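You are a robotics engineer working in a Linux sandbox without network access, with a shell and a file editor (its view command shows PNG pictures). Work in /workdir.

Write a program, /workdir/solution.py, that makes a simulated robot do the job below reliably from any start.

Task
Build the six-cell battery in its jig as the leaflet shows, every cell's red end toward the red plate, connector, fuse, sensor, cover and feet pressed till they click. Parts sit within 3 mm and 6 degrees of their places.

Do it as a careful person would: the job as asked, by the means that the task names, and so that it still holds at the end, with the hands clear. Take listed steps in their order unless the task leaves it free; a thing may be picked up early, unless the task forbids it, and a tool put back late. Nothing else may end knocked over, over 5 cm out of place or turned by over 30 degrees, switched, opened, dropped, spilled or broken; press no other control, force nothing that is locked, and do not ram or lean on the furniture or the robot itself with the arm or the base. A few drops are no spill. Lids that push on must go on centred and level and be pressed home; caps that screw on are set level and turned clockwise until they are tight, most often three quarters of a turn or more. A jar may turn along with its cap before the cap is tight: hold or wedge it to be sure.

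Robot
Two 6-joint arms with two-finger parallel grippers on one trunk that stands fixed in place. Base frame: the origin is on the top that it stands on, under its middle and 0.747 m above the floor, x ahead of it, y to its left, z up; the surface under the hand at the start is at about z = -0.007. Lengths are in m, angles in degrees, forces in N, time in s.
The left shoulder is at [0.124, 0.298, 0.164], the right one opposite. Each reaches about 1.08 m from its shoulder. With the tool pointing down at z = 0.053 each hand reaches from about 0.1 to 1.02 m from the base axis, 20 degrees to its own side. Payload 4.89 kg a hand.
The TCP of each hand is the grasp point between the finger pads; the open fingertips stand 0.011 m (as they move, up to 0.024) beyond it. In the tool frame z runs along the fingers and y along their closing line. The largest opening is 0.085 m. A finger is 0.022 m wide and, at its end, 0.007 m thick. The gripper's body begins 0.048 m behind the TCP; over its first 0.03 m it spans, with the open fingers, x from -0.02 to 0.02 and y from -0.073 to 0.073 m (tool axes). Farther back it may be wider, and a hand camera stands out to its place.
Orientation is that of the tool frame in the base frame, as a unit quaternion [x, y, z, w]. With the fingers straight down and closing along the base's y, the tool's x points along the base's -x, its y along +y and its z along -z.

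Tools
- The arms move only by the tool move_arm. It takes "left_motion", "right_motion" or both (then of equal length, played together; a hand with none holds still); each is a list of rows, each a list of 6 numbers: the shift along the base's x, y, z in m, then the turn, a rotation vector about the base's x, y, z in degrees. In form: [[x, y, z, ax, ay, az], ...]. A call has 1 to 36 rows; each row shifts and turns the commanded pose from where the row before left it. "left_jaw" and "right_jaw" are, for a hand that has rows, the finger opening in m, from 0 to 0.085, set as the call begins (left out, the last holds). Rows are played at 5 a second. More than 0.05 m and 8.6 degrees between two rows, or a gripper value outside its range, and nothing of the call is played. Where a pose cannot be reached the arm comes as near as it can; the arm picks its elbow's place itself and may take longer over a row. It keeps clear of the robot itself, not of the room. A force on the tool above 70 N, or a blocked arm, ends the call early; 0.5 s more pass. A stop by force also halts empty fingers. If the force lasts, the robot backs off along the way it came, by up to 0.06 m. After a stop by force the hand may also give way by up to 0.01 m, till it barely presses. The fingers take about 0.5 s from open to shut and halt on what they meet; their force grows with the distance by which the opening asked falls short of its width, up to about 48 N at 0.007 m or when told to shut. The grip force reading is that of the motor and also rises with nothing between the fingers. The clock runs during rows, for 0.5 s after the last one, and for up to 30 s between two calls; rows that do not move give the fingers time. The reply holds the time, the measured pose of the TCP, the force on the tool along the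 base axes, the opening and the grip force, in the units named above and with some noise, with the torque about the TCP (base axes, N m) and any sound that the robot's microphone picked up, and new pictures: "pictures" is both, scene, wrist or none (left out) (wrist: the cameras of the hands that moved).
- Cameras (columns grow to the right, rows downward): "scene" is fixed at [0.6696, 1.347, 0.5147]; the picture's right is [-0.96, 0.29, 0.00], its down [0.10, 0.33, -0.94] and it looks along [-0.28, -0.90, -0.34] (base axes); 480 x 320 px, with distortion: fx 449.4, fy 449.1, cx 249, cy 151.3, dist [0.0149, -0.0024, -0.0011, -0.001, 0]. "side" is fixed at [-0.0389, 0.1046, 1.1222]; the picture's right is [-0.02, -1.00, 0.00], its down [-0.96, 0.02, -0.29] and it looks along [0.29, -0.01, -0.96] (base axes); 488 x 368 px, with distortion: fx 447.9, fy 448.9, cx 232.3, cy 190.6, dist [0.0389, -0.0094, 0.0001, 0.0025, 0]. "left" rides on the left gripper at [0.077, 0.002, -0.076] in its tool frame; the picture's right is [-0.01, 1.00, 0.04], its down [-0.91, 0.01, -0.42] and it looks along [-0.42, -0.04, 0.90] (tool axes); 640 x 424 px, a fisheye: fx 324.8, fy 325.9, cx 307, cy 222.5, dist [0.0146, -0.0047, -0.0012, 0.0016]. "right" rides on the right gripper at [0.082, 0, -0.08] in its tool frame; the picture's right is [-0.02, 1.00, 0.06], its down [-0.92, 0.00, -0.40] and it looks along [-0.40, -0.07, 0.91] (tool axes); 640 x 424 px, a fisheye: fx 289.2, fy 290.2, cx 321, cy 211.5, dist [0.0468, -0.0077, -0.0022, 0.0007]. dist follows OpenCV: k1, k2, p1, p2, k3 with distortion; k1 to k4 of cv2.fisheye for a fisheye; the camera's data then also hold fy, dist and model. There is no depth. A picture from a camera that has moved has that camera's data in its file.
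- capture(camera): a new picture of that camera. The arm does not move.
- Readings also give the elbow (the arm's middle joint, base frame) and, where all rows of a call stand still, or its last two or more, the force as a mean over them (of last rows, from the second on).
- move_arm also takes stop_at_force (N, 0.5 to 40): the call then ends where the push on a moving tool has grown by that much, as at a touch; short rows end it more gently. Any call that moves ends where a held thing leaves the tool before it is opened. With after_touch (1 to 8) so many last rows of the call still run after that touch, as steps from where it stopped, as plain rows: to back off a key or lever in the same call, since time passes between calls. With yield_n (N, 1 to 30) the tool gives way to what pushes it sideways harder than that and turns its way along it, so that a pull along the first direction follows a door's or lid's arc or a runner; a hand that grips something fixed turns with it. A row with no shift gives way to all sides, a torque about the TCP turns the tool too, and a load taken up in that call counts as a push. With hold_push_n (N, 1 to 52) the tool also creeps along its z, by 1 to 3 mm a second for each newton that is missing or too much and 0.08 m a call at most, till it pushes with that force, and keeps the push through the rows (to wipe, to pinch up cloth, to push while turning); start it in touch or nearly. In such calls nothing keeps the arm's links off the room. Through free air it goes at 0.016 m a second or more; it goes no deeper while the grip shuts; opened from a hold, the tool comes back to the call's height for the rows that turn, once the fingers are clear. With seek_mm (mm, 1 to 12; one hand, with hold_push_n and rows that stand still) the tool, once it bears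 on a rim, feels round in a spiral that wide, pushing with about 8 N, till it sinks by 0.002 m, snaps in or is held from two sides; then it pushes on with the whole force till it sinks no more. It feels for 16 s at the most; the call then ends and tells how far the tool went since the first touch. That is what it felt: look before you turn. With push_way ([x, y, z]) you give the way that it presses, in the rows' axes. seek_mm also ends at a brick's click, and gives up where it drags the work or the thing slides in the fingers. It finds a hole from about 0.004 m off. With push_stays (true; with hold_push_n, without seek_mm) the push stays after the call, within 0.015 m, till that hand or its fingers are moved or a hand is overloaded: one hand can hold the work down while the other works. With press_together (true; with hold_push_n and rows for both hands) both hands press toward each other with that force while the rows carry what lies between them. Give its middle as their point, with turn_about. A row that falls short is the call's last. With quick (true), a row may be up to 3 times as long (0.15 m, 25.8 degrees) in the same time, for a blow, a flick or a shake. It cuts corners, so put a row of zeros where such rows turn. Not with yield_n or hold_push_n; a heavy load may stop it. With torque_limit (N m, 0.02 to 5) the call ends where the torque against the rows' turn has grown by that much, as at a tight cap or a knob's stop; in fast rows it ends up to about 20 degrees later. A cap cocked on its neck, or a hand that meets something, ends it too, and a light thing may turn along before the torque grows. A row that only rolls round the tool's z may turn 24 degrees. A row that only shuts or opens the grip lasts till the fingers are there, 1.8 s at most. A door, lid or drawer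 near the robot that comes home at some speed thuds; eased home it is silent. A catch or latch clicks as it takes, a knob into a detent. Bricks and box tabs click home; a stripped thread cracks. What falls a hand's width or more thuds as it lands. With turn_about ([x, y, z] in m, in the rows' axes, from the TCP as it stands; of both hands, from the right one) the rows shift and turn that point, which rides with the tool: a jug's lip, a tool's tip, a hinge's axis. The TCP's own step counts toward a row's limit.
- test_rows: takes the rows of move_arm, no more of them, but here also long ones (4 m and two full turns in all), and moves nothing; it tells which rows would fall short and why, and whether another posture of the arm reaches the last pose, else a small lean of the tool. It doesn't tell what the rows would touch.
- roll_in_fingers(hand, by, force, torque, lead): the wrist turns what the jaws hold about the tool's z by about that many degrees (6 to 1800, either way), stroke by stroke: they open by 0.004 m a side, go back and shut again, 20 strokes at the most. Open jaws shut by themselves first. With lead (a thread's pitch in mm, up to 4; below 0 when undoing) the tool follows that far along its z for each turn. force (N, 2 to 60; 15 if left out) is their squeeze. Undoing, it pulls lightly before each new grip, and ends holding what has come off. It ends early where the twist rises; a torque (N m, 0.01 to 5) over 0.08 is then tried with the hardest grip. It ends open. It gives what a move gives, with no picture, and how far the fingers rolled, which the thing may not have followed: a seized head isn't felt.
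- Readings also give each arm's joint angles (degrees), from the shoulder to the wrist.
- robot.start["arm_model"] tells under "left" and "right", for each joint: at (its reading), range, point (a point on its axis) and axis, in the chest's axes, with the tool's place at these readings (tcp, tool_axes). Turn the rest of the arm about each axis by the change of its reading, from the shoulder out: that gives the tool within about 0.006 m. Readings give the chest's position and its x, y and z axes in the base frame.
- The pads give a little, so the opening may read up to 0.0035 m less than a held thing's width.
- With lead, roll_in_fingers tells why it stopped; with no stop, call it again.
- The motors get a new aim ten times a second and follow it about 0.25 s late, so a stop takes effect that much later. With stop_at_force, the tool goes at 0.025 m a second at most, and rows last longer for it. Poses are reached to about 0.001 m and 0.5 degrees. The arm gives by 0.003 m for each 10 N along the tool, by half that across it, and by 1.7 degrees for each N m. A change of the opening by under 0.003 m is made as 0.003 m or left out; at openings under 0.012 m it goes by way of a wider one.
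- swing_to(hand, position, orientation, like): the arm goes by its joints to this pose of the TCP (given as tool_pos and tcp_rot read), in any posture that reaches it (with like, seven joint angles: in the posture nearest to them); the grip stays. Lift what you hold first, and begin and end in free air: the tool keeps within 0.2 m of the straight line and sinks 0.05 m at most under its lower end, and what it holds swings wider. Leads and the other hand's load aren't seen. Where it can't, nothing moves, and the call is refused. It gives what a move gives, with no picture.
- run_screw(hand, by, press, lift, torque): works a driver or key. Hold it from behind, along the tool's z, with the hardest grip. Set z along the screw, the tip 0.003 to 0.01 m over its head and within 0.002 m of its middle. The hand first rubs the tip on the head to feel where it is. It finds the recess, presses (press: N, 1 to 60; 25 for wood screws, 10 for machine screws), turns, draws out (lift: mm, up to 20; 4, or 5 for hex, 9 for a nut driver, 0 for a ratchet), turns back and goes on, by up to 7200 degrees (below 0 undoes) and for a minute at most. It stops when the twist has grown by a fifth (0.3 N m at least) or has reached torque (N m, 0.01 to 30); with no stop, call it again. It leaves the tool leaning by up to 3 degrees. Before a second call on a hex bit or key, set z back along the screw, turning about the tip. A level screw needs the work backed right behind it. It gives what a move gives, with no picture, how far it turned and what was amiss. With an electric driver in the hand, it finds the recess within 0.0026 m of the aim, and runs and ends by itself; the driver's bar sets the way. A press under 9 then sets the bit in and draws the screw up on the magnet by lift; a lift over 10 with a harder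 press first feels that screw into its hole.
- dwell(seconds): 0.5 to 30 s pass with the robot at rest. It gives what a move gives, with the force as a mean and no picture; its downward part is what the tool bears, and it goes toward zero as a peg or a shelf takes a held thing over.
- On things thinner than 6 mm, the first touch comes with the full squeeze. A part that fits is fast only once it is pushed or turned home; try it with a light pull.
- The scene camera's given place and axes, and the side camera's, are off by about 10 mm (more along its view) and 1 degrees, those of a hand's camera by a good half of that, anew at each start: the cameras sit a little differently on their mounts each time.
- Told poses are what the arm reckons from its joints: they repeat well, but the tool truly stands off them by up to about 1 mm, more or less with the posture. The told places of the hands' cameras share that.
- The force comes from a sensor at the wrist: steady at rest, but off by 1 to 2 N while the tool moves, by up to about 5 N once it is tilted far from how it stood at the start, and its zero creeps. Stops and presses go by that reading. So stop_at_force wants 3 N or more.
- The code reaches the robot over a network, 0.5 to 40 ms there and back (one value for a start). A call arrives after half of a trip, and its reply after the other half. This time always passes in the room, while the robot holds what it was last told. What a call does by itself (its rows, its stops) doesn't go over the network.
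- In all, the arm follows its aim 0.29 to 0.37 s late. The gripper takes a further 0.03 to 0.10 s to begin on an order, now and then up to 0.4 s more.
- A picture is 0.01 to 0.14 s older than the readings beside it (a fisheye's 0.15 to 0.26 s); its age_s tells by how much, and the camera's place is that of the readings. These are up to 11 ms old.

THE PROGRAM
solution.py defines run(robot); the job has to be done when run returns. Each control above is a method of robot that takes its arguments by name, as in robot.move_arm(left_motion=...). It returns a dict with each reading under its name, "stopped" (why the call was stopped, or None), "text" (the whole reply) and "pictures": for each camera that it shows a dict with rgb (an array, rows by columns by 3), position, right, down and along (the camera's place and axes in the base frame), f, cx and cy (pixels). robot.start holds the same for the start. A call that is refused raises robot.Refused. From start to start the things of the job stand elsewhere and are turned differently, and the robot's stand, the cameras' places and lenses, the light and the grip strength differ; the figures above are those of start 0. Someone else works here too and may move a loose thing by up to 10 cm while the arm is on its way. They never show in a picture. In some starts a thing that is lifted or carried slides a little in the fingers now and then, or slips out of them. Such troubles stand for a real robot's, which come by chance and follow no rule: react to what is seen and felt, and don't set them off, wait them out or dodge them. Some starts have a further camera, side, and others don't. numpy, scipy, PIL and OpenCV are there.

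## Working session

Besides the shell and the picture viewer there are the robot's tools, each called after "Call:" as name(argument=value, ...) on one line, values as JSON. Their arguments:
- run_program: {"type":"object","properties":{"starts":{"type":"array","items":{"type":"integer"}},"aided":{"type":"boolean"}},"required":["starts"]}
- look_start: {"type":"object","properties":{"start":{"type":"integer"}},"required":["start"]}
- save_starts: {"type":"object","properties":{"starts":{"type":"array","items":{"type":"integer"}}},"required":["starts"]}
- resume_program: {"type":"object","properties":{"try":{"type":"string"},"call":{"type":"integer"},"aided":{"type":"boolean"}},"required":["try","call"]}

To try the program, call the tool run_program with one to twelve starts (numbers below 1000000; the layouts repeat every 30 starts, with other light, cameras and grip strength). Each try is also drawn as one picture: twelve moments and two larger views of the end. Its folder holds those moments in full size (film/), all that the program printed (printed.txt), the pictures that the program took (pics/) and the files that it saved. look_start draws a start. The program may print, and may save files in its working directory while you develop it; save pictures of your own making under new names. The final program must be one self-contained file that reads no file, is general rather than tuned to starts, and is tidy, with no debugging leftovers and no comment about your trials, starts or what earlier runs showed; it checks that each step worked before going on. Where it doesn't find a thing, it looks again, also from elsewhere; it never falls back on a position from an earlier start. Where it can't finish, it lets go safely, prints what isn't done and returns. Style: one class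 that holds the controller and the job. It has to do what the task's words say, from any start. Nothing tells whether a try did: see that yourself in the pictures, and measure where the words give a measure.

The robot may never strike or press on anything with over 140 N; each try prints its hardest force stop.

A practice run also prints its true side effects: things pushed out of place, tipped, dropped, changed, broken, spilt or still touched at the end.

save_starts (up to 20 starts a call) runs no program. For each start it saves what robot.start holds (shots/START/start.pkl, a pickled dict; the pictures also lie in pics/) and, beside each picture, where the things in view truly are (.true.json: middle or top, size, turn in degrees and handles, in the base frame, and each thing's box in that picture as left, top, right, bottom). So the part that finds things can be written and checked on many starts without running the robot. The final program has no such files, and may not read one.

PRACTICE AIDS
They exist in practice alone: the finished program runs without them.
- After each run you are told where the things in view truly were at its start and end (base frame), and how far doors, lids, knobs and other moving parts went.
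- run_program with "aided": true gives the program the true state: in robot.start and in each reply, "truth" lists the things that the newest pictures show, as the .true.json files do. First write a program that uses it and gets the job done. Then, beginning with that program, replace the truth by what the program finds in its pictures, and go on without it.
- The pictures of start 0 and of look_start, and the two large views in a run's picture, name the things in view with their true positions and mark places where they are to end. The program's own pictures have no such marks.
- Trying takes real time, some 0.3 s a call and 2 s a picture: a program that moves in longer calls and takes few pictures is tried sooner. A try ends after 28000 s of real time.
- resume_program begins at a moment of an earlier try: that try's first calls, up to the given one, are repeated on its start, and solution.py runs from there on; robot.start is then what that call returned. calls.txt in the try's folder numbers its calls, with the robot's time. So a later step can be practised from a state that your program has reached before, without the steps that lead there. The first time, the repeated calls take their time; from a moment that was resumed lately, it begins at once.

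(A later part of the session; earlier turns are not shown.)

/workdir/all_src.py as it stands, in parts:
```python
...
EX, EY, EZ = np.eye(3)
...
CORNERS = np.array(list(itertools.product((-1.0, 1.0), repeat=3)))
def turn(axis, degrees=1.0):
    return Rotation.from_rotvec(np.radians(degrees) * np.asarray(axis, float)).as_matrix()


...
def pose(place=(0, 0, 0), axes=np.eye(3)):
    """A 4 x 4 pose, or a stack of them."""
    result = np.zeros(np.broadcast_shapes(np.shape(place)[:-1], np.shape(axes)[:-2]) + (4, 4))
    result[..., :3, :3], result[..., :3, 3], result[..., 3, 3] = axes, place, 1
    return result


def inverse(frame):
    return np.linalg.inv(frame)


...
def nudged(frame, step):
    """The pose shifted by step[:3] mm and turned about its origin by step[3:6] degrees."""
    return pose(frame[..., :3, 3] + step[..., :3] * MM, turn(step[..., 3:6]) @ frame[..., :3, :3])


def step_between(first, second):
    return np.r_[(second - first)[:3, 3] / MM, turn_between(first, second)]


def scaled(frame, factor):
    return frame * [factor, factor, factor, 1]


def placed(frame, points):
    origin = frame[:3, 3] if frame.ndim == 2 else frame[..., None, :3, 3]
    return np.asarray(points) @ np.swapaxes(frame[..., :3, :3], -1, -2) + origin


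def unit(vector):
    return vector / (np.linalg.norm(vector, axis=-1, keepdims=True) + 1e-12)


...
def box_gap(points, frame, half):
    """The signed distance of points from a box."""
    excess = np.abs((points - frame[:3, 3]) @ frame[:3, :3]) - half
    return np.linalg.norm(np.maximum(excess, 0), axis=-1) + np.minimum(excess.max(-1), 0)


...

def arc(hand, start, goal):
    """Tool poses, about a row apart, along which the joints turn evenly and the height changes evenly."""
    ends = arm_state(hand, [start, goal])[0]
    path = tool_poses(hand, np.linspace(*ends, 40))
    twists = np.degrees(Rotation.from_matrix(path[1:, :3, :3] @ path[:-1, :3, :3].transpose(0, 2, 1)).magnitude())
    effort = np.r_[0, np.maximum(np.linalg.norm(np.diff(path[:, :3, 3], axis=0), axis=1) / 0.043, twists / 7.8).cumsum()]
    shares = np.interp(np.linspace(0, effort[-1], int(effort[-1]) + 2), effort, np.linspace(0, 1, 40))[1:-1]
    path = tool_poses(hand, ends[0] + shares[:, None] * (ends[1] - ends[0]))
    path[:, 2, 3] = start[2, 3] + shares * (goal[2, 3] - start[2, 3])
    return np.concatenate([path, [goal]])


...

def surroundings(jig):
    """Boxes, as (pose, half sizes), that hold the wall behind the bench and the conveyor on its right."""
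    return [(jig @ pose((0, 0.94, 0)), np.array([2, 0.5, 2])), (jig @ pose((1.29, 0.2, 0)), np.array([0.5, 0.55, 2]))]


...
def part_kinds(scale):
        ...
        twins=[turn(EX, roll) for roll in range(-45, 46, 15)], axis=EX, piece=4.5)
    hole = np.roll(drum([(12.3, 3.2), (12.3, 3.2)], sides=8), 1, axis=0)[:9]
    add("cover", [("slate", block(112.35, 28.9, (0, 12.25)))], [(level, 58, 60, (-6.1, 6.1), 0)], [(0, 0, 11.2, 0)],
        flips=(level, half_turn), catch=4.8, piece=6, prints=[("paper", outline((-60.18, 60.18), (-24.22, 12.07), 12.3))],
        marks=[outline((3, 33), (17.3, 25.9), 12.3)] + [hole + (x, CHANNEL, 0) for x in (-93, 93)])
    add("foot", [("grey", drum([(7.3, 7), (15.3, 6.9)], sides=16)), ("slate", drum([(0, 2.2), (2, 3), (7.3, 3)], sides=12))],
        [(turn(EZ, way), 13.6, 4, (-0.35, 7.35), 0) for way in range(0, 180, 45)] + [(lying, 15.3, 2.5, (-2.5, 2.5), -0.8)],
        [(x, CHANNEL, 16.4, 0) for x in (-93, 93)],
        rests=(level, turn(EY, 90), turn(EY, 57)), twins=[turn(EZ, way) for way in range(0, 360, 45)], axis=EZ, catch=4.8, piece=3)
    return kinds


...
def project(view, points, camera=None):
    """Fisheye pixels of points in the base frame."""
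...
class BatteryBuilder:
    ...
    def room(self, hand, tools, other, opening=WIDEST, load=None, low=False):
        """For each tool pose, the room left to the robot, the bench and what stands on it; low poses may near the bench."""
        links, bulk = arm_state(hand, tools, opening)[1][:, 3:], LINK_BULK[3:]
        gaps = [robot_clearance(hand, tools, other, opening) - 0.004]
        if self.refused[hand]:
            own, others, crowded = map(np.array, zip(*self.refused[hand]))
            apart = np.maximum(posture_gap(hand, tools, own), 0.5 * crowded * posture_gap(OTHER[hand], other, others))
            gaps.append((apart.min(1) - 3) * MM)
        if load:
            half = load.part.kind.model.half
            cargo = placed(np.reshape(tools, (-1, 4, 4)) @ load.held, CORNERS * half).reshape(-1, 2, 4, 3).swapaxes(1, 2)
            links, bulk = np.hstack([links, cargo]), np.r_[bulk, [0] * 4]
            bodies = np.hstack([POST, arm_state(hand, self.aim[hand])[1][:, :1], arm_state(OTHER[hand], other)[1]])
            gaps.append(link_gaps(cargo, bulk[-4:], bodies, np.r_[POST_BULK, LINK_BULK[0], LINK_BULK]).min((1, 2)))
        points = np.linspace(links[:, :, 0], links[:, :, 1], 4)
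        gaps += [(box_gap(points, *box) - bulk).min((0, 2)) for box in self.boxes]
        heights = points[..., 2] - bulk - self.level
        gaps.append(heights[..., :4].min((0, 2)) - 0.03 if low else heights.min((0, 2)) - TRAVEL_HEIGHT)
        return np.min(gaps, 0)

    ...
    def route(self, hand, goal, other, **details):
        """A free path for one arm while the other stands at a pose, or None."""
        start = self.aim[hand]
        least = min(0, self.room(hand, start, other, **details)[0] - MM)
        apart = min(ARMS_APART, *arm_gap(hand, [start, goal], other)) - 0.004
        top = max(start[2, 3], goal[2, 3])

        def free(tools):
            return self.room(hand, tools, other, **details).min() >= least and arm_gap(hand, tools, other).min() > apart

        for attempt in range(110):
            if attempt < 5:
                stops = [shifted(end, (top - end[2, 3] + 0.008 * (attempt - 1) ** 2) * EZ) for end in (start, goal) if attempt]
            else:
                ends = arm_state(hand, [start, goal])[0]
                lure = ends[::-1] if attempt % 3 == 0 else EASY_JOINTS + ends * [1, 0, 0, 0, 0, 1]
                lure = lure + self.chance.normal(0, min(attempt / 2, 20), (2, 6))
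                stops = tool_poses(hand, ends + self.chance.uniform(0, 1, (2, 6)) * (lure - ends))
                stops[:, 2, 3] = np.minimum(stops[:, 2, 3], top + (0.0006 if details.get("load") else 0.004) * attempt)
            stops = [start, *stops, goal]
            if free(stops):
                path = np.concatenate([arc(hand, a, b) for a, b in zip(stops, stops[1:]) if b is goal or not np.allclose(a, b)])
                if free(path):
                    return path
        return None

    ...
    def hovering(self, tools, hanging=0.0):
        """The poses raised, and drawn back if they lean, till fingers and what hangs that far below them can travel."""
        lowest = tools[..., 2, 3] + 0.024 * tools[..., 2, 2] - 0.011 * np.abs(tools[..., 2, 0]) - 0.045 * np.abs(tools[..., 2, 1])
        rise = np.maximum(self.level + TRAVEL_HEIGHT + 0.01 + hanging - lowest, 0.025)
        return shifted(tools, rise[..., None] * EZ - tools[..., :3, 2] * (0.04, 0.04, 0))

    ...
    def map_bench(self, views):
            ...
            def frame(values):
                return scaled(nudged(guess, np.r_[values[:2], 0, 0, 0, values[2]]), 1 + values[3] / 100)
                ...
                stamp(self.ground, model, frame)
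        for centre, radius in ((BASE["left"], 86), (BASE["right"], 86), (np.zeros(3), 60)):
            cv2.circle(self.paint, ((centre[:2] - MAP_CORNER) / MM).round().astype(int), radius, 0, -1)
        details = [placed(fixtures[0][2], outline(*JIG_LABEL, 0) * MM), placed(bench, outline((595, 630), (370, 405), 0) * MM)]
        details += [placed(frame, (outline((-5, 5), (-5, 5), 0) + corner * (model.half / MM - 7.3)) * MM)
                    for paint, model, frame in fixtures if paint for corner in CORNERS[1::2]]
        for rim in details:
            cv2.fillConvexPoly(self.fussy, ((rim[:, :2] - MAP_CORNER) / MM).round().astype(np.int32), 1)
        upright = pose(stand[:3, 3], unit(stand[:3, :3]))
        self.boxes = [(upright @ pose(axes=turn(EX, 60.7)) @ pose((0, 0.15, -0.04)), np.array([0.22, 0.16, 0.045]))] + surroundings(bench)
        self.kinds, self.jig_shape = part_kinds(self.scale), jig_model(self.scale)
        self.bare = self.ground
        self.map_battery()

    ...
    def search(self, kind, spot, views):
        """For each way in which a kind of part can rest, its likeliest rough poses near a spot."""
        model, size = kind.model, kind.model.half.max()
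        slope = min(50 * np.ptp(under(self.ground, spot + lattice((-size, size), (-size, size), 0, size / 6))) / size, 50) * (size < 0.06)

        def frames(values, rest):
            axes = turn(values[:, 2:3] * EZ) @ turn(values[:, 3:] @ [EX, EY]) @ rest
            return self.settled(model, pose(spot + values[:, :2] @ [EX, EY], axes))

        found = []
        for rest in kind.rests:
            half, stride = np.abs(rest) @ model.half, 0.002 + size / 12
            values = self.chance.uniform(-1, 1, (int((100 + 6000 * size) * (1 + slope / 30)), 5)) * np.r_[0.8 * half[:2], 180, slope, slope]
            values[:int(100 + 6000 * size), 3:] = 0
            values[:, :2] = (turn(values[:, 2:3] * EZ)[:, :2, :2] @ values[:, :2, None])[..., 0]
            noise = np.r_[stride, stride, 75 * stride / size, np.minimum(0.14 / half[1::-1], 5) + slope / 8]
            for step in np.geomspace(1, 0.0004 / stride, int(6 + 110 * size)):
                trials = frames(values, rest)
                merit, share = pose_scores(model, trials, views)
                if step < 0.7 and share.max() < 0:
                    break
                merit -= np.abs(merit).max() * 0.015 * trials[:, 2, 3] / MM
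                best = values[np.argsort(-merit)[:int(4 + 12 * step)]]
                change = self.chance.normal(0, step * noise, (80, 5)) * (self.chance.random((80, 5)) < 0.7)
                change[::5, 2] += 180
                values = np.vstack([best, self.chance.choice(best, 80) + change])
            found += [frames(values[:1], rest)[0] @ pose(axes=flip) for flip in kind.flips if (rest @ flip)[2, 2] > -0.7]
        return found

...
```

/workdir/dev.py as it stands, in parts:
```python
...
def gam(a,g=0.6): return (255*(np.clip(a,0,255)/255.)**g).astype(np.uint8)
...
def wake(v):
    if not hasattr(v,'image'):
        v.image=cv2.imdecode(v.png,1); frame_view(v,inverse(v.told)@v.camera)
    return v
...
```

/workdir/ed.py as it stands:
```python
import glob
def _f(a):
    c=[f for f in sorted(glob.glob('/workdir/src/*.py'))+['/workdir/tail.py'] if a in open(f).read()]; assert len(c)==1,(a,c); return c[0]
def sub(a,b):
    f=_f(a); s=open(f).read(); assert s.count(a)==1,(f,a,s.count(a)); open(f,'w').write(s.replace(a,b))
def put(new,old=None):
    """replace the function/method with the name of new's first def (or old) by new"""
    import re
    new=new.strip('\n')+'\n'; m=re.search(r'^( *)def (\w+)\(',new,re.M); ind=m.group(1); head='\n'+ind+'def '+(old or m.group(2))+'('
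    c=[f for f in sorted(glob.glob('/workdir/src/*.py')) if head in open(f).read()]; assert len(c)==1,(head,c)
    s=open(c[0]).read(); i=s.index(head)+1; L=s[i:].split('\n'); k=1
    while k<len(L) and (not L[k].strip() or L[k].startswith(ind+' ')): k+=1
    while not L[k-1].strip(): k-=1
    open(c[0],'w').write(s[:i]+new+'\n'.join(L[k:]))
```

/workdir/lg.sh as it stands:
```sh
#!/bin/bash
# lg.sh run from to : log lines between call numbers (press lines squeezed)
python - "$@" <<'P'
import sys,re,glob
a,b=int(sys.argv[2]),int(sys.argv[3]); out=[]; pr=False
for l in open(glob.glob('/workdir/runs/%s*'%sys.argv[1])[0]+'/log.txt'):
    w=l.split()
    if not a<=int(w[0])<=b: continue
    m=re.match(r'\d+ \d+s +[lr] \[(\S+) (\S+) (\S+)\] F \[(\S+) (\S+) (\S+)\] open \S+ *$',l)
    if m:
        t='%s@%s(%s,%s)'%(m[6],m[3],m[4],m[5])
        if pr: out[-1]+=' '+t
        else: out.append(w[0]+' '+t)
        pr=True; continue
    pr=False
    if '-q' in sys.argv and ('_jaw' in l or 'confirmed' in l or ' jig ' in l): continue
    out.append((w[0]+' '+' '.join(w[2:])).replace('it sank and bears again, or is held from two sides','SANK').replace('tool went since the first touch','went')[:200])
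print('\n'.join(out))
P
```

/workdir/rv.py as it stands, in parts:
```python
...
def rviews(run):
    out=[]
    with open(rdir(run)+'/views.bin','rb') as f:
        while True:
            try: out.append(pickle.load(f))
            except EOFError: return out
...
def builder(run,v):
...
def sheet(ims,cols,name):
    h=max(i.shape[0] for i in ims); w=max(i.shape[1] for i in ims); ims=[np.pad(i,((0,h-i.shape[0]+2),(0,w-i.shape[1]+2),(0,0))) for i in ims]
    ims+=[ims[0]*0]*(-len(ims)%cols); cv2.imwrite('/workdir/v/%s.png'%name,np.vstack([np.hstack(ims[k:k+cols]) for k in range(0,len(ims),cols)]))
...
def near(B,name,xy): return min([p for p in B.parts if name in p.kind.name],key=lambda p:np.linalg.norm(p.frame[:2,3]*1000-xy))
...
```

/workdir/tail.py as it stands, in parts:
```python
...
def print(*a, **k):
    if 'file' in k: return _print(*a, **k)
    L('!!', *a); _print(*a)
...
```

View /workdir/v/x.png

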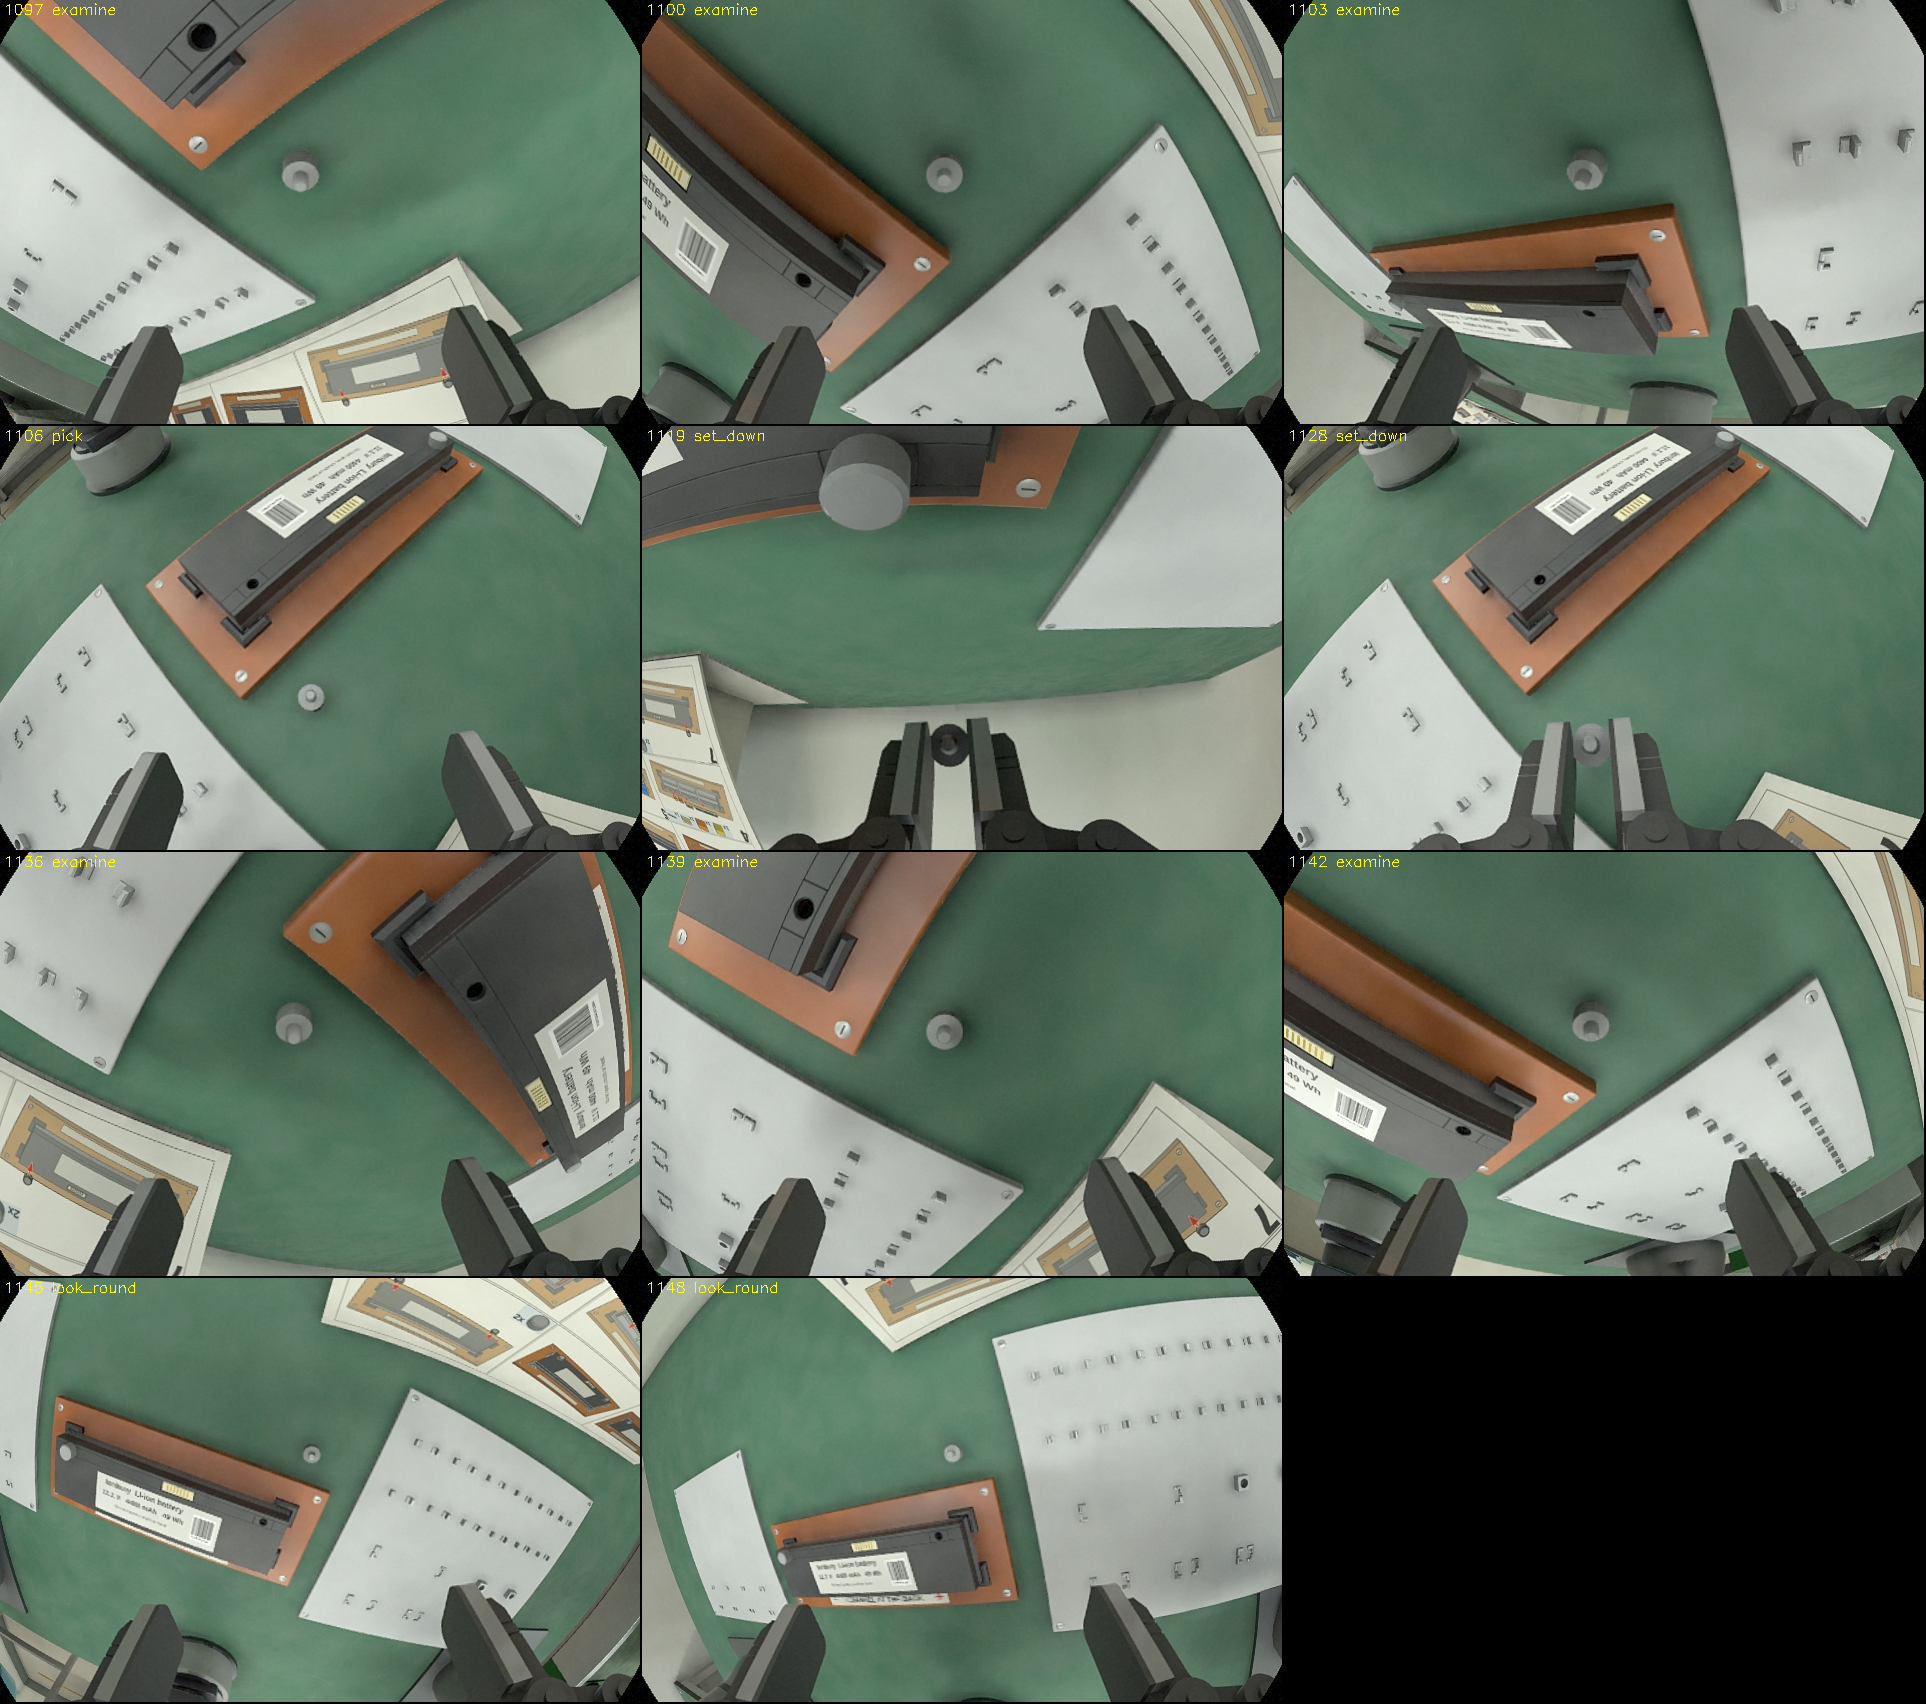

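```bash
cd /workdir && cat > t1.py <<'E'
from rv import *
run='019_start59'; V=[v for v in rviews(run) if v.n<1000]; ims=[]
for P in ((.435,.032,.003),(.436,-.037,.003)):
  last=-99; row=[]
  for v in V:
    px=project(v,np.array(P)); d=np.linalg.norm(v.camera[:3,3]-P)
    if v.n>60 and v.n-last>25 and 40<px[0]<600 and 30<px[1]<330 and d<.4:
        wake(v); last=v.n; x,y=px.astype(int); a=cv2.resize(gam(v.image[y-25:y+25,x-25:x+25,::-1],.7),(100,100)); cv2.putText(a,str(v.n),(2,12),0,.4,(0,255,255)); row.append(a)
  ims+=row+[row[0]*0]*(-len(row)%12)
sheet(ims,12,'x')
E
python t1.py; grep -E " plan |!!" runs/019_start59/log.txt | head -28 | cut -c1-130
```

```text
94 149s  plan left seat 0 w 60/72 tilt 0>0 tip [0 0 -6.5] [256.4 48.2 14.7]
152 208s  plan left seat 0 w 5/17 tilt 0>0 tip [-13 0 1.8] [263.1 158.3 16.2]
195 259s  plan left seat 0 w 5/17 tilt 5>0 tip [0 0 1.8] [255.5 85.2 16.2]
239 307s  plan left seat 1 w 5/17 tilt 0>0 tip [0 0 2.8] [247.4 12.4 16.2]
284 354s  plan left seat 0 w 5/17 tilt 0>0 tip [0 0 1.8] [239.2 -60.7 16.2]
336 424s  plan left seat 0 w 3/15 tilt 0>0 tip [30 -0 2.3] [284.5 89.9 16.7]
379 479s  plan left seat None w 29/41 tilt 30>60 tip [-0 2.5 1.5] [400.1 136.6 5.7]
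409 519s  plan left seat 0 w 8/20 tilt 0>0 tip [0 0 3.8] [276.9 26.8 18.3]
456 568s  plan right seat None w 16/28 tilt 60>30 tip [-0 8.3 -1.5] [391.5 147.5 3.9]
489 608s  plan left seat 0 w 8/20 tilt 0>0 tip [4 0 0] [272.9 -4 16.5]
544 664s  plan left seat None w 12/24 tilt 30>60 tip [-0 2.4 1.4] [391.5 147.5 3.9]
555 676s !! sensor: the fingers didn't close on the sensor
576 694s !! sensor: the sensor wasn't where it had been seen
588 708s  plan right seat None w 12/24 tilt 30>60 tip [-0 2.4 1.4] [391.5 147.5 3.9]
621 751s  plan right seat 0 w 8/20 tilt 0>0 tip [0 0 0] [269.7 -26.5 16.5]
665 794s  plan right seat 0 w 67/79 tilt 29>0 tip [-0 1.2 2] [269.3 120 17.1]
708 838s  plan right seat 1 w 67/79 tilt 1>0 tip [0 0 1.1] [260.9 47.1 17.1]
751 884s  plan right seat 2 w 67/79 tilt 1>0 tip [0 0 1.1] [252.6 -25.9 17.1]
794 926s  plan right seat 3 w 67/79 tilt 1>0 tip [0 0 1.1] [247 122.5 17.1]
840 973s  plan right seat 4 w 67/79 tilt 1>0 tip [0 0 3.5] [239.1 49.4 17.1]
883 1022s  plan right seat 5 w 67/79 tilt 1>0 tip [0 0 2.8] [231.1 -23.6 17.1]
926 1072s  plan left seat 0 w 60/72 tilt 2>0 tip [0 0 -1.7] [256.1 47.5 22.7]
972 1125s !! foot: the foot wasn't where it had been seen
984 1143s  plan left seat None w 14/20 tilt 1>0 tip [4.9 0 -4] [391.5 147.5 2.1]
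1012 1183s  plan left seat None w 14/26 tilt 30>60 tip [-0.2 -0 2.4] [391.5 147.5 2.8]
1041 1225s  plan left seat 0 w 14/26 tilt 0>0 tip [0 0 1.6] [288.8 140.3 29.7]
1091 1280s !! foot: the foot wasn't where it had been seen
1103 1295s  plan left seat None w 14/26 tilt 45>45 tip [-1.6 0 1.6] [391.5 147.5 2.8]
```

View /workdir/v/x.png

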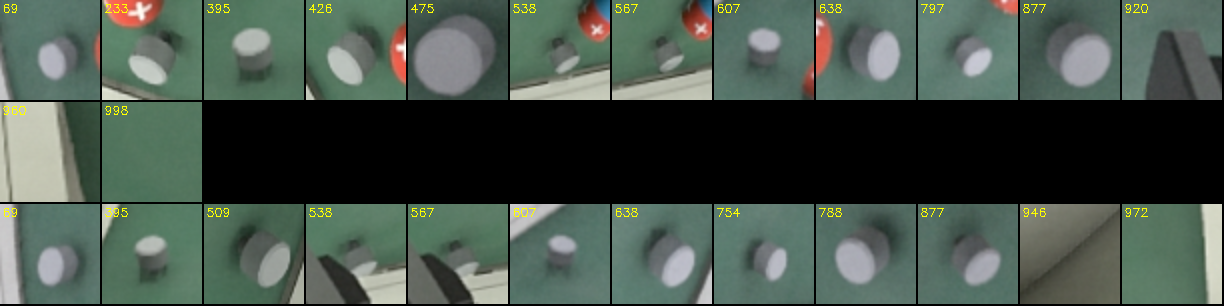

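```bash
cd /workdir && ./lg.sh 019_start59 900 957 | cut -c1-150; cat > t1.py <<'E'
from rv import *
run='019_start59'; V=[v for v in rviews(run) if 870<v.n<975]; ims=[]
for v in V:
    wake(v); B=builder(run,v); a=gam(v.image[:,:,::-1],.7).copy()
    F=B.boxes[0][0]@pose((0,-.15,.04)); P=project(v,placed(F,np.outer(np.linspace(-.21,.21,30),EX)))
    for p in P: cv2.circle(a,tuple(map(int,p)),3,(255,0,255),-1)
    a=cv2.resize(a,None,fx=.5,fy=.5,interpolation=cv2.INTER_AREA); cv2.putText(a,'%d %s'%(v.n,v.tag),(2,12),0,.4,(0,255,255)); ims.append(a)
sheet(ims,4,'x')
E
python t1.py
```

```text
900 load [0 -0.2 -0 0 -0.1 -0.1] sup None est-true [0.5 -0 0.7] yaw 0 tilt 1
900 jig [-0.4 0.2 -0.2 -0 -0 -0.1] shell [-0.3 -0.7 0.1]
904 lower None err [0.2 0.5 -0.3]
907 r ht_jaw 0.071 [230.8 -23 43.5] F [-0 0 -1] open 70.8/0
913 lower 0.1 err [-0 0.2 0.1]
917 == cover [487.6 229.2 5.4] wall 1137
926 examined up [-0 -0 1] est-true [-0.3 -0.4 0.6] yaw 0 tilt 2
926 plan left seat 0 w 60/72 tilt 2>0 tip [0 0 -1.7] [256.1 47.5 22.7]
932 confirmed [0.1 0.2 0 -0 -0 0] est-true [-0.2 -0.3 0.6] yaw 0 tilt 2
933 l ft_jaw 0.0718 [489.6 229 85.8] F [-0 1 1] open 72.5/0
937 lower None err [-0.3 -0.2 -0.5]
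938 l ft_jaw 0.0518 [488.2 228.6 22.4] F [-2 2 6] open 60.1/52
946 load [-0.5 -0 -0.2 0 0.2 -0.2] sup None est-true [-0 -0.7 1.4] yaw -0 tilt 1
946 jig [0.2 -0 0 0 -0 0.1] shell [-0.3 -0.7 0.1]
950 l _force 8 [256.2 48.2 41.4] F [-0 1 -2] open 59.6/53 TOUCH {'heard': 'snap'}
950 lower 2.0 err [-0.3 0 2]
953 l ft_jaw 0.0638 [256.2 48.4 41.5] F [-0 1 1] open 63.6/0
957 == foot [434.9 32.3 2.8] wall 1181
```

View /workdir/v/x.png

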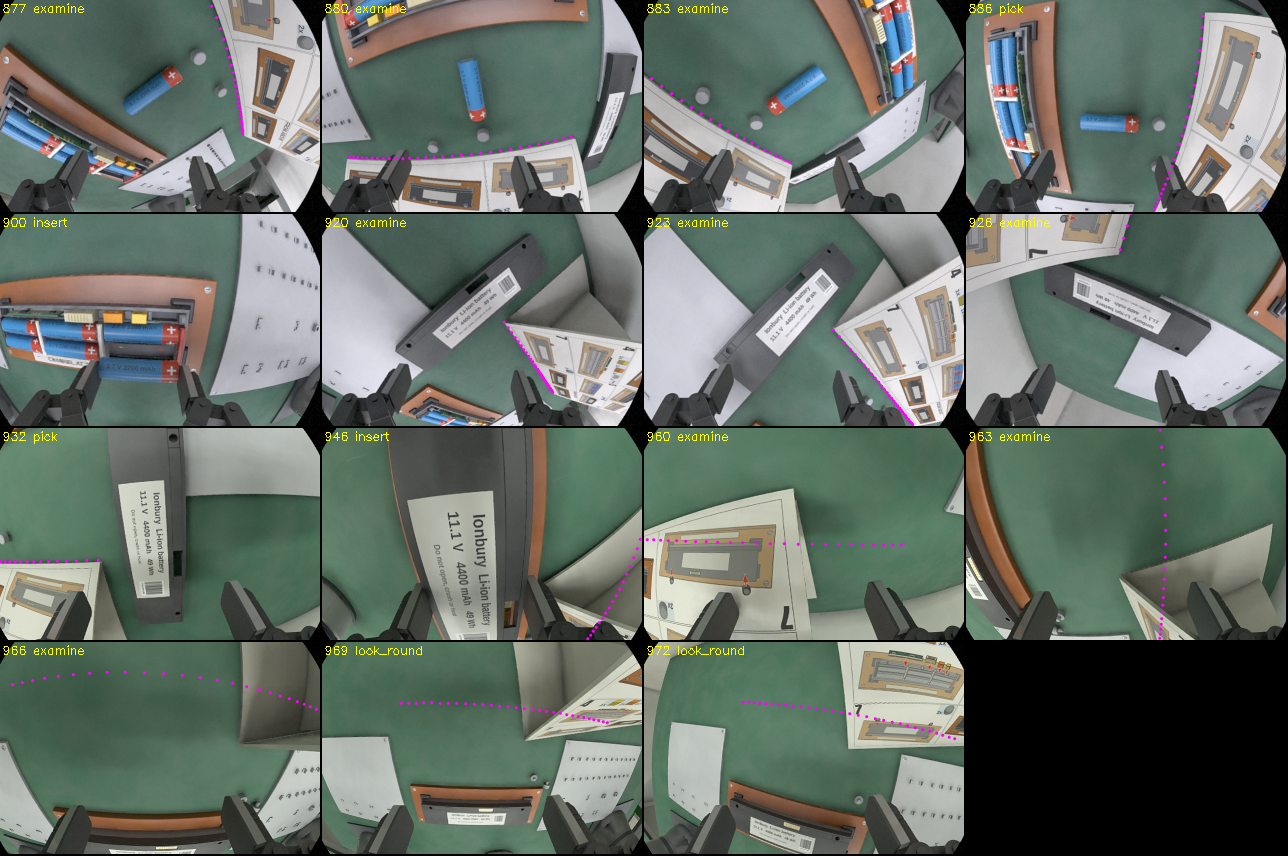

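```bash
cd /workdir && sed -n 938,946p runs/019_start59/calls.txt | cut -c1-200; cat > t1.py <<'E'
from rv import *
run='019_start59'; V={v.n:v for v in rviews(run) if 870<v.n<975}
B=builder(run,V[932]); B2=builder(run,V[946]); ld=B2.load; p=near(B,'cover',(488,229))
B.aim['left']=B.hovering(p.frame@ld.grasp,.015); g=B.hovering(ld.goal@ld.grasp,.015)
path=B.route('left',g,B2.aim['right'],opening=.06,load=ld)
F=B.boxes[0][0]@pose((0,-.15,.04))@pose(axes=turn(EX,-60.7))
for t in path: print((placed(inverse(F)@t@ld.held,CORNERS[[4,6]]*p.kind.model.half)*1000).round().tolist())
print(F)
sheet([gam(wake(V[n]).image[:,:,::-1],.7) for n in (920,969)],2,'x')
E
python t1.py
```

```text
938 1091.4 s move_arm
939 1091.5 s test_rows
940 1092.7 s move_arm
941 1092.9 s test_rows
942 1092.9 s test_rows
943 1096.7 s move_arm
944 1096.7 s test_rows
945 1098.4 s move_arm
946 1099.5 s move_arm
[[-284.0, 117.0, 80.0], [-343.0, 113.0, 82.0]]
[[-323.0, 132.0, 96.0], [-382.0, 124.0, 99.0]]
[[-272.0, 107.0, 93.0], [-331.0, 106.0, 97.0]]
[[-224.0, 77.0, 91.0], [-283.0, 84.0, 95.0]]
[[-180.0, 42.0, 88.0], [-238.0, 58.0, 93.0]]
[[-141.0, 4.0, 85.0], [-196.0, 27.0, 90.0]]
[[-107.0, -37.0, 83.0], [-158.0, -7.0, 88.0]]
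[[-77.0, -81.0, 80.0], [-124.0, -44.0, 85.0]]
[[-54.0, -126.0, 77.0], [-95.0, -84.0, 83.0]]
[[-35.0, -174.0, 75.0], [-70.0, -126.0, 80.0]]
[[-22.0, -222.0, 72.0], [-51.0, -170.0, 77.0]]
[[-15.0, -270.0, 70.0], [-36.0, -215.0, 75.0]]
[[-13.0, -318.0, 68.0], [-27.0, -260.0, 72.0]]
[[13.0, -296.0, 68.0], [3.0, -238.0, 70.0]]
[[35.0, -273.0, 68.0], [29.0, -214.0, 68.0]]
[[53.0, -249.0, 68.0], [51.0, -189.0, 68.0]]
[[-0.14  0.99  0.    0.47]
 [-0.99 -0.14 -0.   -0.05]
 [ 0.   -0.    1.   -0.01]
 [ 0.    0.    0.    1.  ]]
```

View /workdir/v/x.png

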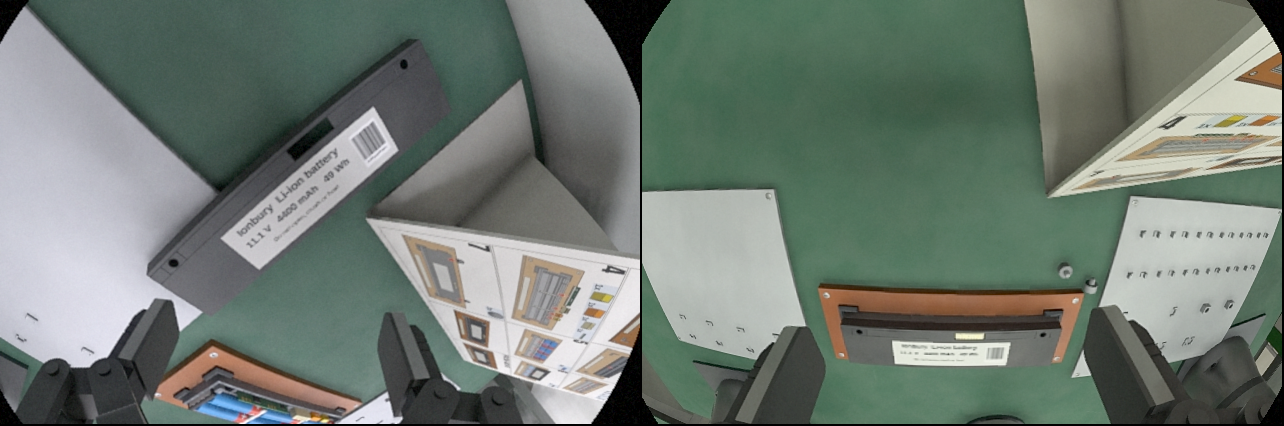

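View /workdir/runs/019_start59/film.png

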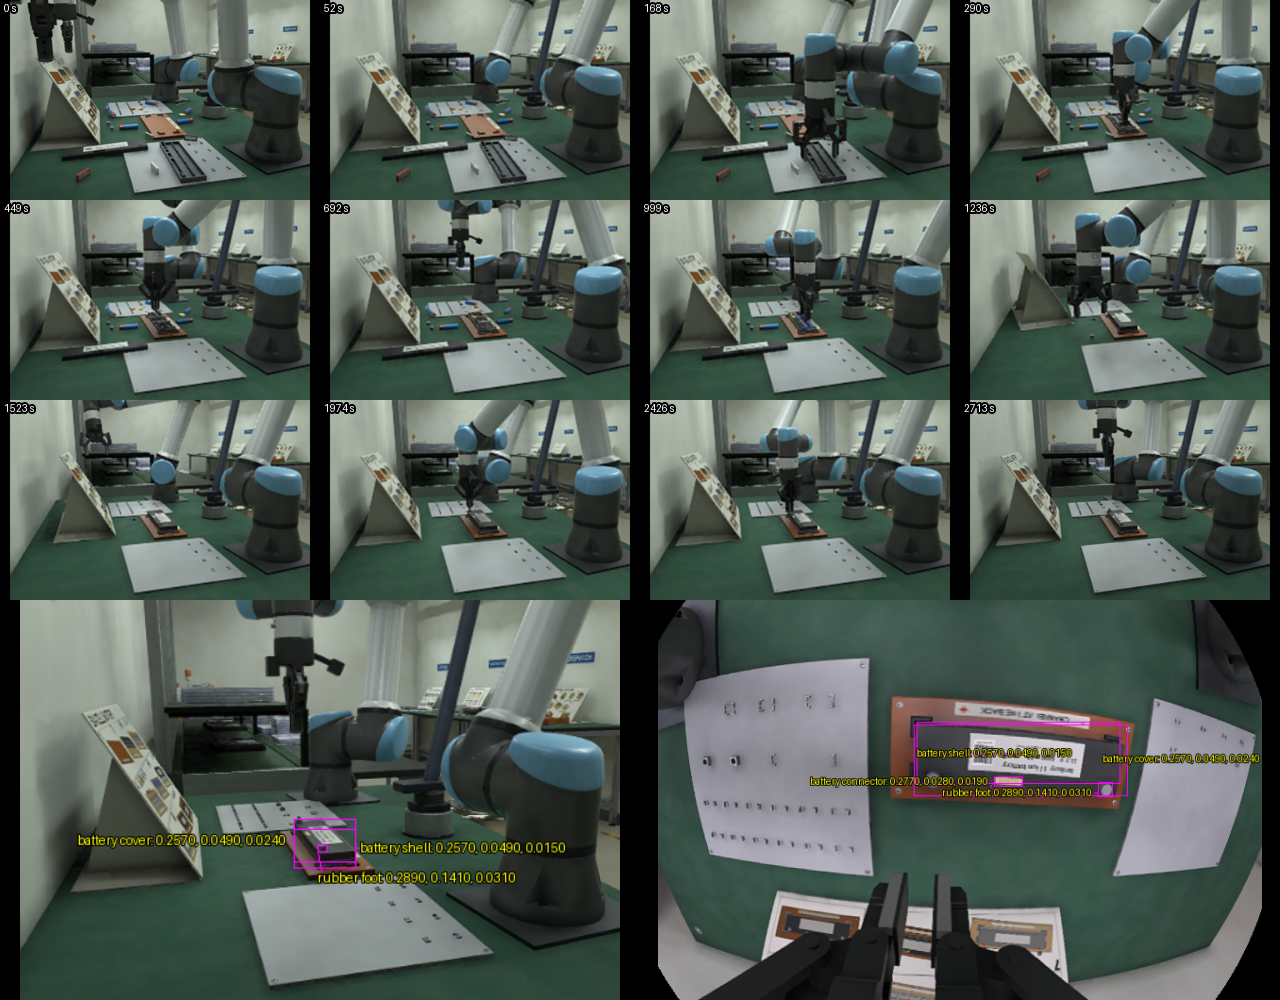

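```bash
cd /workdir && python - <<'E'
from ed import *
sub("""        upright = pose(stand[:3, 3], unit(stand[:3, :3]))
        self.boxes = [(upright @ pose(axes=turn(EX, 60.7)) @ pose((0, 0.15, -0.04)), np.array([0.22, 0.16, 0.045]))] + surroundings(bench)
""","""        self.boxes = leaflet_boxes(stand) + surroundings(bench)
""")
sub('''def surroundings(jig):
    """Boxes, as (pose, half sizes), that hold''','''def leaflet_boxes(stand):
    """Boxes, as (pose, half sizes), that hold the leaflet and the strut behind it; the stand's pose carries its scale."""
    size = np.linalg.norm(stand[:3, 0])
    sheet, strut = pose(axes=turn(EX, 60.7)) @ pose((0, 0.145, -0.04)), pose((0, 0.14, 0.085))
    return [(scaled(stand @ frame, 1 / size), size * np.array(half) + 0.01)
            for frame, half in ((sheet, (0.206, 0.147, 0.038)), (strut, (0.206, 0.046, 0.085)))]


def surroundings(jig):
    """Boxes that hold''')
sub("np.r_[bulk, [0] * 4]\n","np.r_[bulk, [0] * 4]\n")
sub("""        points = np.linspace(links[:, :, 0], links[:, :, 1], 4)
        gaps += [(box_gap(points, *box) - bulk).min((0, 2)) for box in self.boxes]
""","""        points = np.linspace(links[:, :, 0], links[:, :, 1], 7)
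        gaps += [(box_gap(points, *box) - np.maximum(bulk, 0.008)).min((0, 2)) for box in self.boxes]
""")
sub("""                if free(path):
                    return path
""","""                if free(path) and free(between(np.concatenate([[start], path]))):
                    return path
""")
sub('''def arc(hand, start, goal):
''','''def between(poses):
    """The poses a third and two thirds of the way from each pose to the next."""
    steps = np.array([step_between(first, second) for first, second in zip(poses, poses[1:])])
    return np.concatenate([nudged(poses[:-1], share * steps) for share in (1 / 3, 2 / 3)])


def arc(hand, start, goal):
''')
sub("rests=(level, turn(EY, 90), turn(EY, 57)),","rests=(level, turn(EY, 90), turn(EY, 57), turn(EY, 180)),")
sub("if (rest @ flip)[2, 2] > -0.7]","if (rest @ flip - rest)[2, 2] > -0.7]")
E
./lg.sh 019_start52 75 420 -q | cut -c1-170; ./lg.sh 019_start57 170 300 -q | cut -c1-150;  grep -B8 -A6 "didn't close" runs/019_start56/log.txt | cut -c1-150; grep -B8 -A6 "close on the sensor" runs/019_start59/log.txt | cut -c1-150
```

```text
75 stock cover [452 181] 1.12; shell [487 394] 0.83; cell [229 -337] 1.11; cell [379 -418] 1.05; cell [284 -447] 1.05; cell [53 -177] 1.00; cell [266 -254] 0.95; cell [33
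81 stock cover [453 181] 1.16; cell [53 -176] 0.83; cell [265 -254] 0.83; cell [338 -232] 0.74; plus [177 296] 0.87; fuse [438 -105] 0.98; minus [609 252] 0.99; foot [456
81 == shell [487.8 394.3 15.3] wall 329
93 examined up [0 -0 1] est-true [-0.1 0.1 1.3] yaw -0 tilt 0
93 plan left seat 0 w 63/75 tilt 0>0 tip [0 0 -5.4] [332.3 41.2 19.3]
101 lower None err [-0.2 0.1 -0]
107 l [428 156.2 98.6] F [0 0 -0] open 55.2/0 the held thing left the tool
107 !! shell: the left arm stopped short: stopped in row 23 (left hand): the held thing left the tool; the commanded pose is now the measured one
116 stock minus [504 182] 0.64 MISSING ['shell']
158 stock MISSING ['shell']
197 stock MISSING ['shell']
197 !! shell: no shell was found
242 stock MISSING ['shell']
279 stock shell [410 186] 0.70 MISSING []
279 == shell [411 186.3 28] wall 622
288 examined up [0 0 1] est-true [0.6 -0.5 0.9] yaw 0 tilt 2
288 plan right seat 0 w 63/75 tilt 2>0 tip [0 0 -5.4] [332.3 41.2 19.3]
296 lower None err [-0.1 -0.1 0.3]
302 r [404.4 170.9 92.4] F [0 1 -0] open 54.4/0 the held thing left the tool
302 !! shell: the right arm stopped short: stopped in row 2 (right hand): the held thing left the tool; the commanded pose is now the measured one
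314 stock MISSING ['shell']
356 stock shell [404 203] 0.17 MISSING []
356 == shell [404.1 203.1 19.3] wall 724
365 examined up [0 -0 1] est-true [9.1 1.7 -8.7] yaw -0 tilt 2
365 plan left seat 0 w 63/75 tilt 0>0 tip [-13 0 -3.7] [332.3 41.2 19.3]
373 lower None err [-0.2 -0.1 0.2]
382 load [4.9 0.2 -0.1 0 -0 -0] sup None est-true [-0.1 -2.9 -8.3] yaw -0 tilt 2
386 lower None err [0.4 -0.7 -3.5]
395 lower 0.8 err [0.3 0.3 0.8]
399 == minus plate [504.3 182.4 3.9] wall 775
414 stock minus [363 -3] 0.88 MISSING []
414 !! minus plate: the minus plate wasn't where it had been seen
417 == minus plate [363.1 -3.7 24.6] wall 798
171 lower 6.1 err [-0.2 0.3 6.1]
175 lower 5.2 err [0.1 0.2 5.2]
179 lower 5.7 err [0.1 -0.3 5.7]
183 lower 5.9 err [-0.6 0.5 5.9]
187 lower 6.1 err [-0 -0 6.1]
191 lower 4.8 err [-0.7 0.6 4.8]
195 lower 5.9 err [0.1 0.2 5.9]
199 lower None err [-0.2 0.6 -2.1]
208 lower -1.3 err [0.3 0.7 -1.3]
212 == link plate [292.7 275.9 5.8] wall 489
221 examined up [-0 -0 1] est-true [0.7 0.1 0.8] yaw -90 tilt 0
221 plan left seat 0 w 5/17 tilt 0>0 tip [0 0 1.9] [303.3 61 12.4]
232 lower None err [-0 0.6 -0.1]
241 load [-0.5 -0.1 0.3 0 -0 -0.1] sup None est-true [-0.9 0.4 0.2] yaw -90 tilt 2
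245 lower 7.7 err [-0.1 -0.1 7.7]
249 lower None err [0.5 0.1 -0.1]
258 lower -0.5 err [0.1 0.1 -0.5]
262 == link plate [233.9 449.1 -0.2] wall 535
271 examined up [-0 -0 1] est-true [0.5 0.2 0.8] yaw 91 tilt 0
271 plan right seat 1 w 5/17 tilt 0>0 tip [0 0 0.9] [290 -12.2 12.4]
275 test right hand would fall short: row 31 (row 31: the arm would meet the robot's body; short by 0.006 m and 0.0 degrees; no clear posture reaches 
275 !! link plate: there is no free way for the right arm
278 == link plate [234.5 449.2 -0.2] wall 555
287 examined up [-0 0 1] est-true [0.5 0.2 0.8] yaw -90 tilt 0
287 plan right seat 1 w 42/54 tilt 0>0 tip [0 0 0.9] [290 -12.2 12.4]
291 test right hand would fall short: row 26 (row 26: the arm would meet the robot's body; short by 0.006 m and 1.0 degrees; no clear posture reaches 
291 !! link plate: there is no free way for the right arm
294 == link plate [234.5 449.2 -0.2] wall 574
868 1033s  lower -0.1 err [-0.4 -0.1 -0.1]
872 1035s == cell [460.2 -140.6 7] wall 1095
881 1044s  examined up [0 0 1] est-true [-0 -0.5 -1] yaw -0 tilt 0
881 1044s  plan right seat 5 w 61/73 tilt 0>0 tip [0 0 1.4] [307.9 -93.9 19.5]
884 1048s  confirmed [0.5 -0.1 0 -0 0 -0.3] est-true [0.5 -0.5 -1] yaw -1 tilt 0
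885 1049s  r ht_jaw 0.0726 [460.1 -140.7 89.7] F [0 0 -1] open 73.3/0 
889 1053s  lower None err [0.1 -0.4 -0.1]
890 1054s  r ht_jaw 0.0526 [460.6 -141 26.6] F [0 1 0] open 53.3/0 
890 1054s !! cell: the fingers didn't close on the cell
891 1055s  r ht_jaw 0.0593 [460.6 -141 26.6] F [1 1 0] open 59.3/0 
893 1056s == cell [460.5 -140.5 7] wall 1113
908 1071s stock cell [456 -66] 0.90 MISSING []
908 1071s !! cell: the cell wasn't where it had been seen
909 1073s  r ht_jaw 0.085 [390.2 -174.9 194.2] F [1 -0 -1] open 85.3/0 
911 1074s == cell [456.9 -66.9 7] wall 1129
528 649s  l ft_jaw 0.0121 [272.3 -7.9 41.8] F [-0 1 2] open 12.0/0 
532 651s == sensor [259.5 -208.4 5] wall 765
544 664s  examined up [-0 1 -0] est-true [0.4 -0.2 -0] yaw 0 tilt 90
544 664s  plan left seat None w 12/24 tilt 30>60 tip [-0 2.4 1.4] [391.5 147.5 3.9]
547 668s  confirmed [-0.4 0.3 -0 0 0 -0.9] est-true [0.1 0 -0] yaw -0 tilt 90
548 669s  l ft_jaw 0.0244 [292.7 -211.7 88.2] F [-1 1 0] open 24.8/0 
552 673s  lower -1.1 err [0.4 -0.1 -1.1]
555 676s  l ft_jaw 0.0044 [272.8 -209.7 28.5] F [0 1 1] open 3.6/0 
555 676s !! sensor: the fingers didn't close on the sensor
556 677s  l ft_jaw 0.0096 [272.8 -209.7 28.5] F [0 1 1] open 9.2/0 
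558 678s == sensor [259.1 -208 5.1] wall 788
576 694s stock senso [181 -225] 1.13 MISSING []
576 694s !! sensor: the sensor wasn't where it had been seen
577 696s  l ft_jaw 0.085 [348.7 -174 184.3] F [-1 2 1] open 85.3/0 
579 697s == sensor [181.3 -225.7 5] wall 805
```

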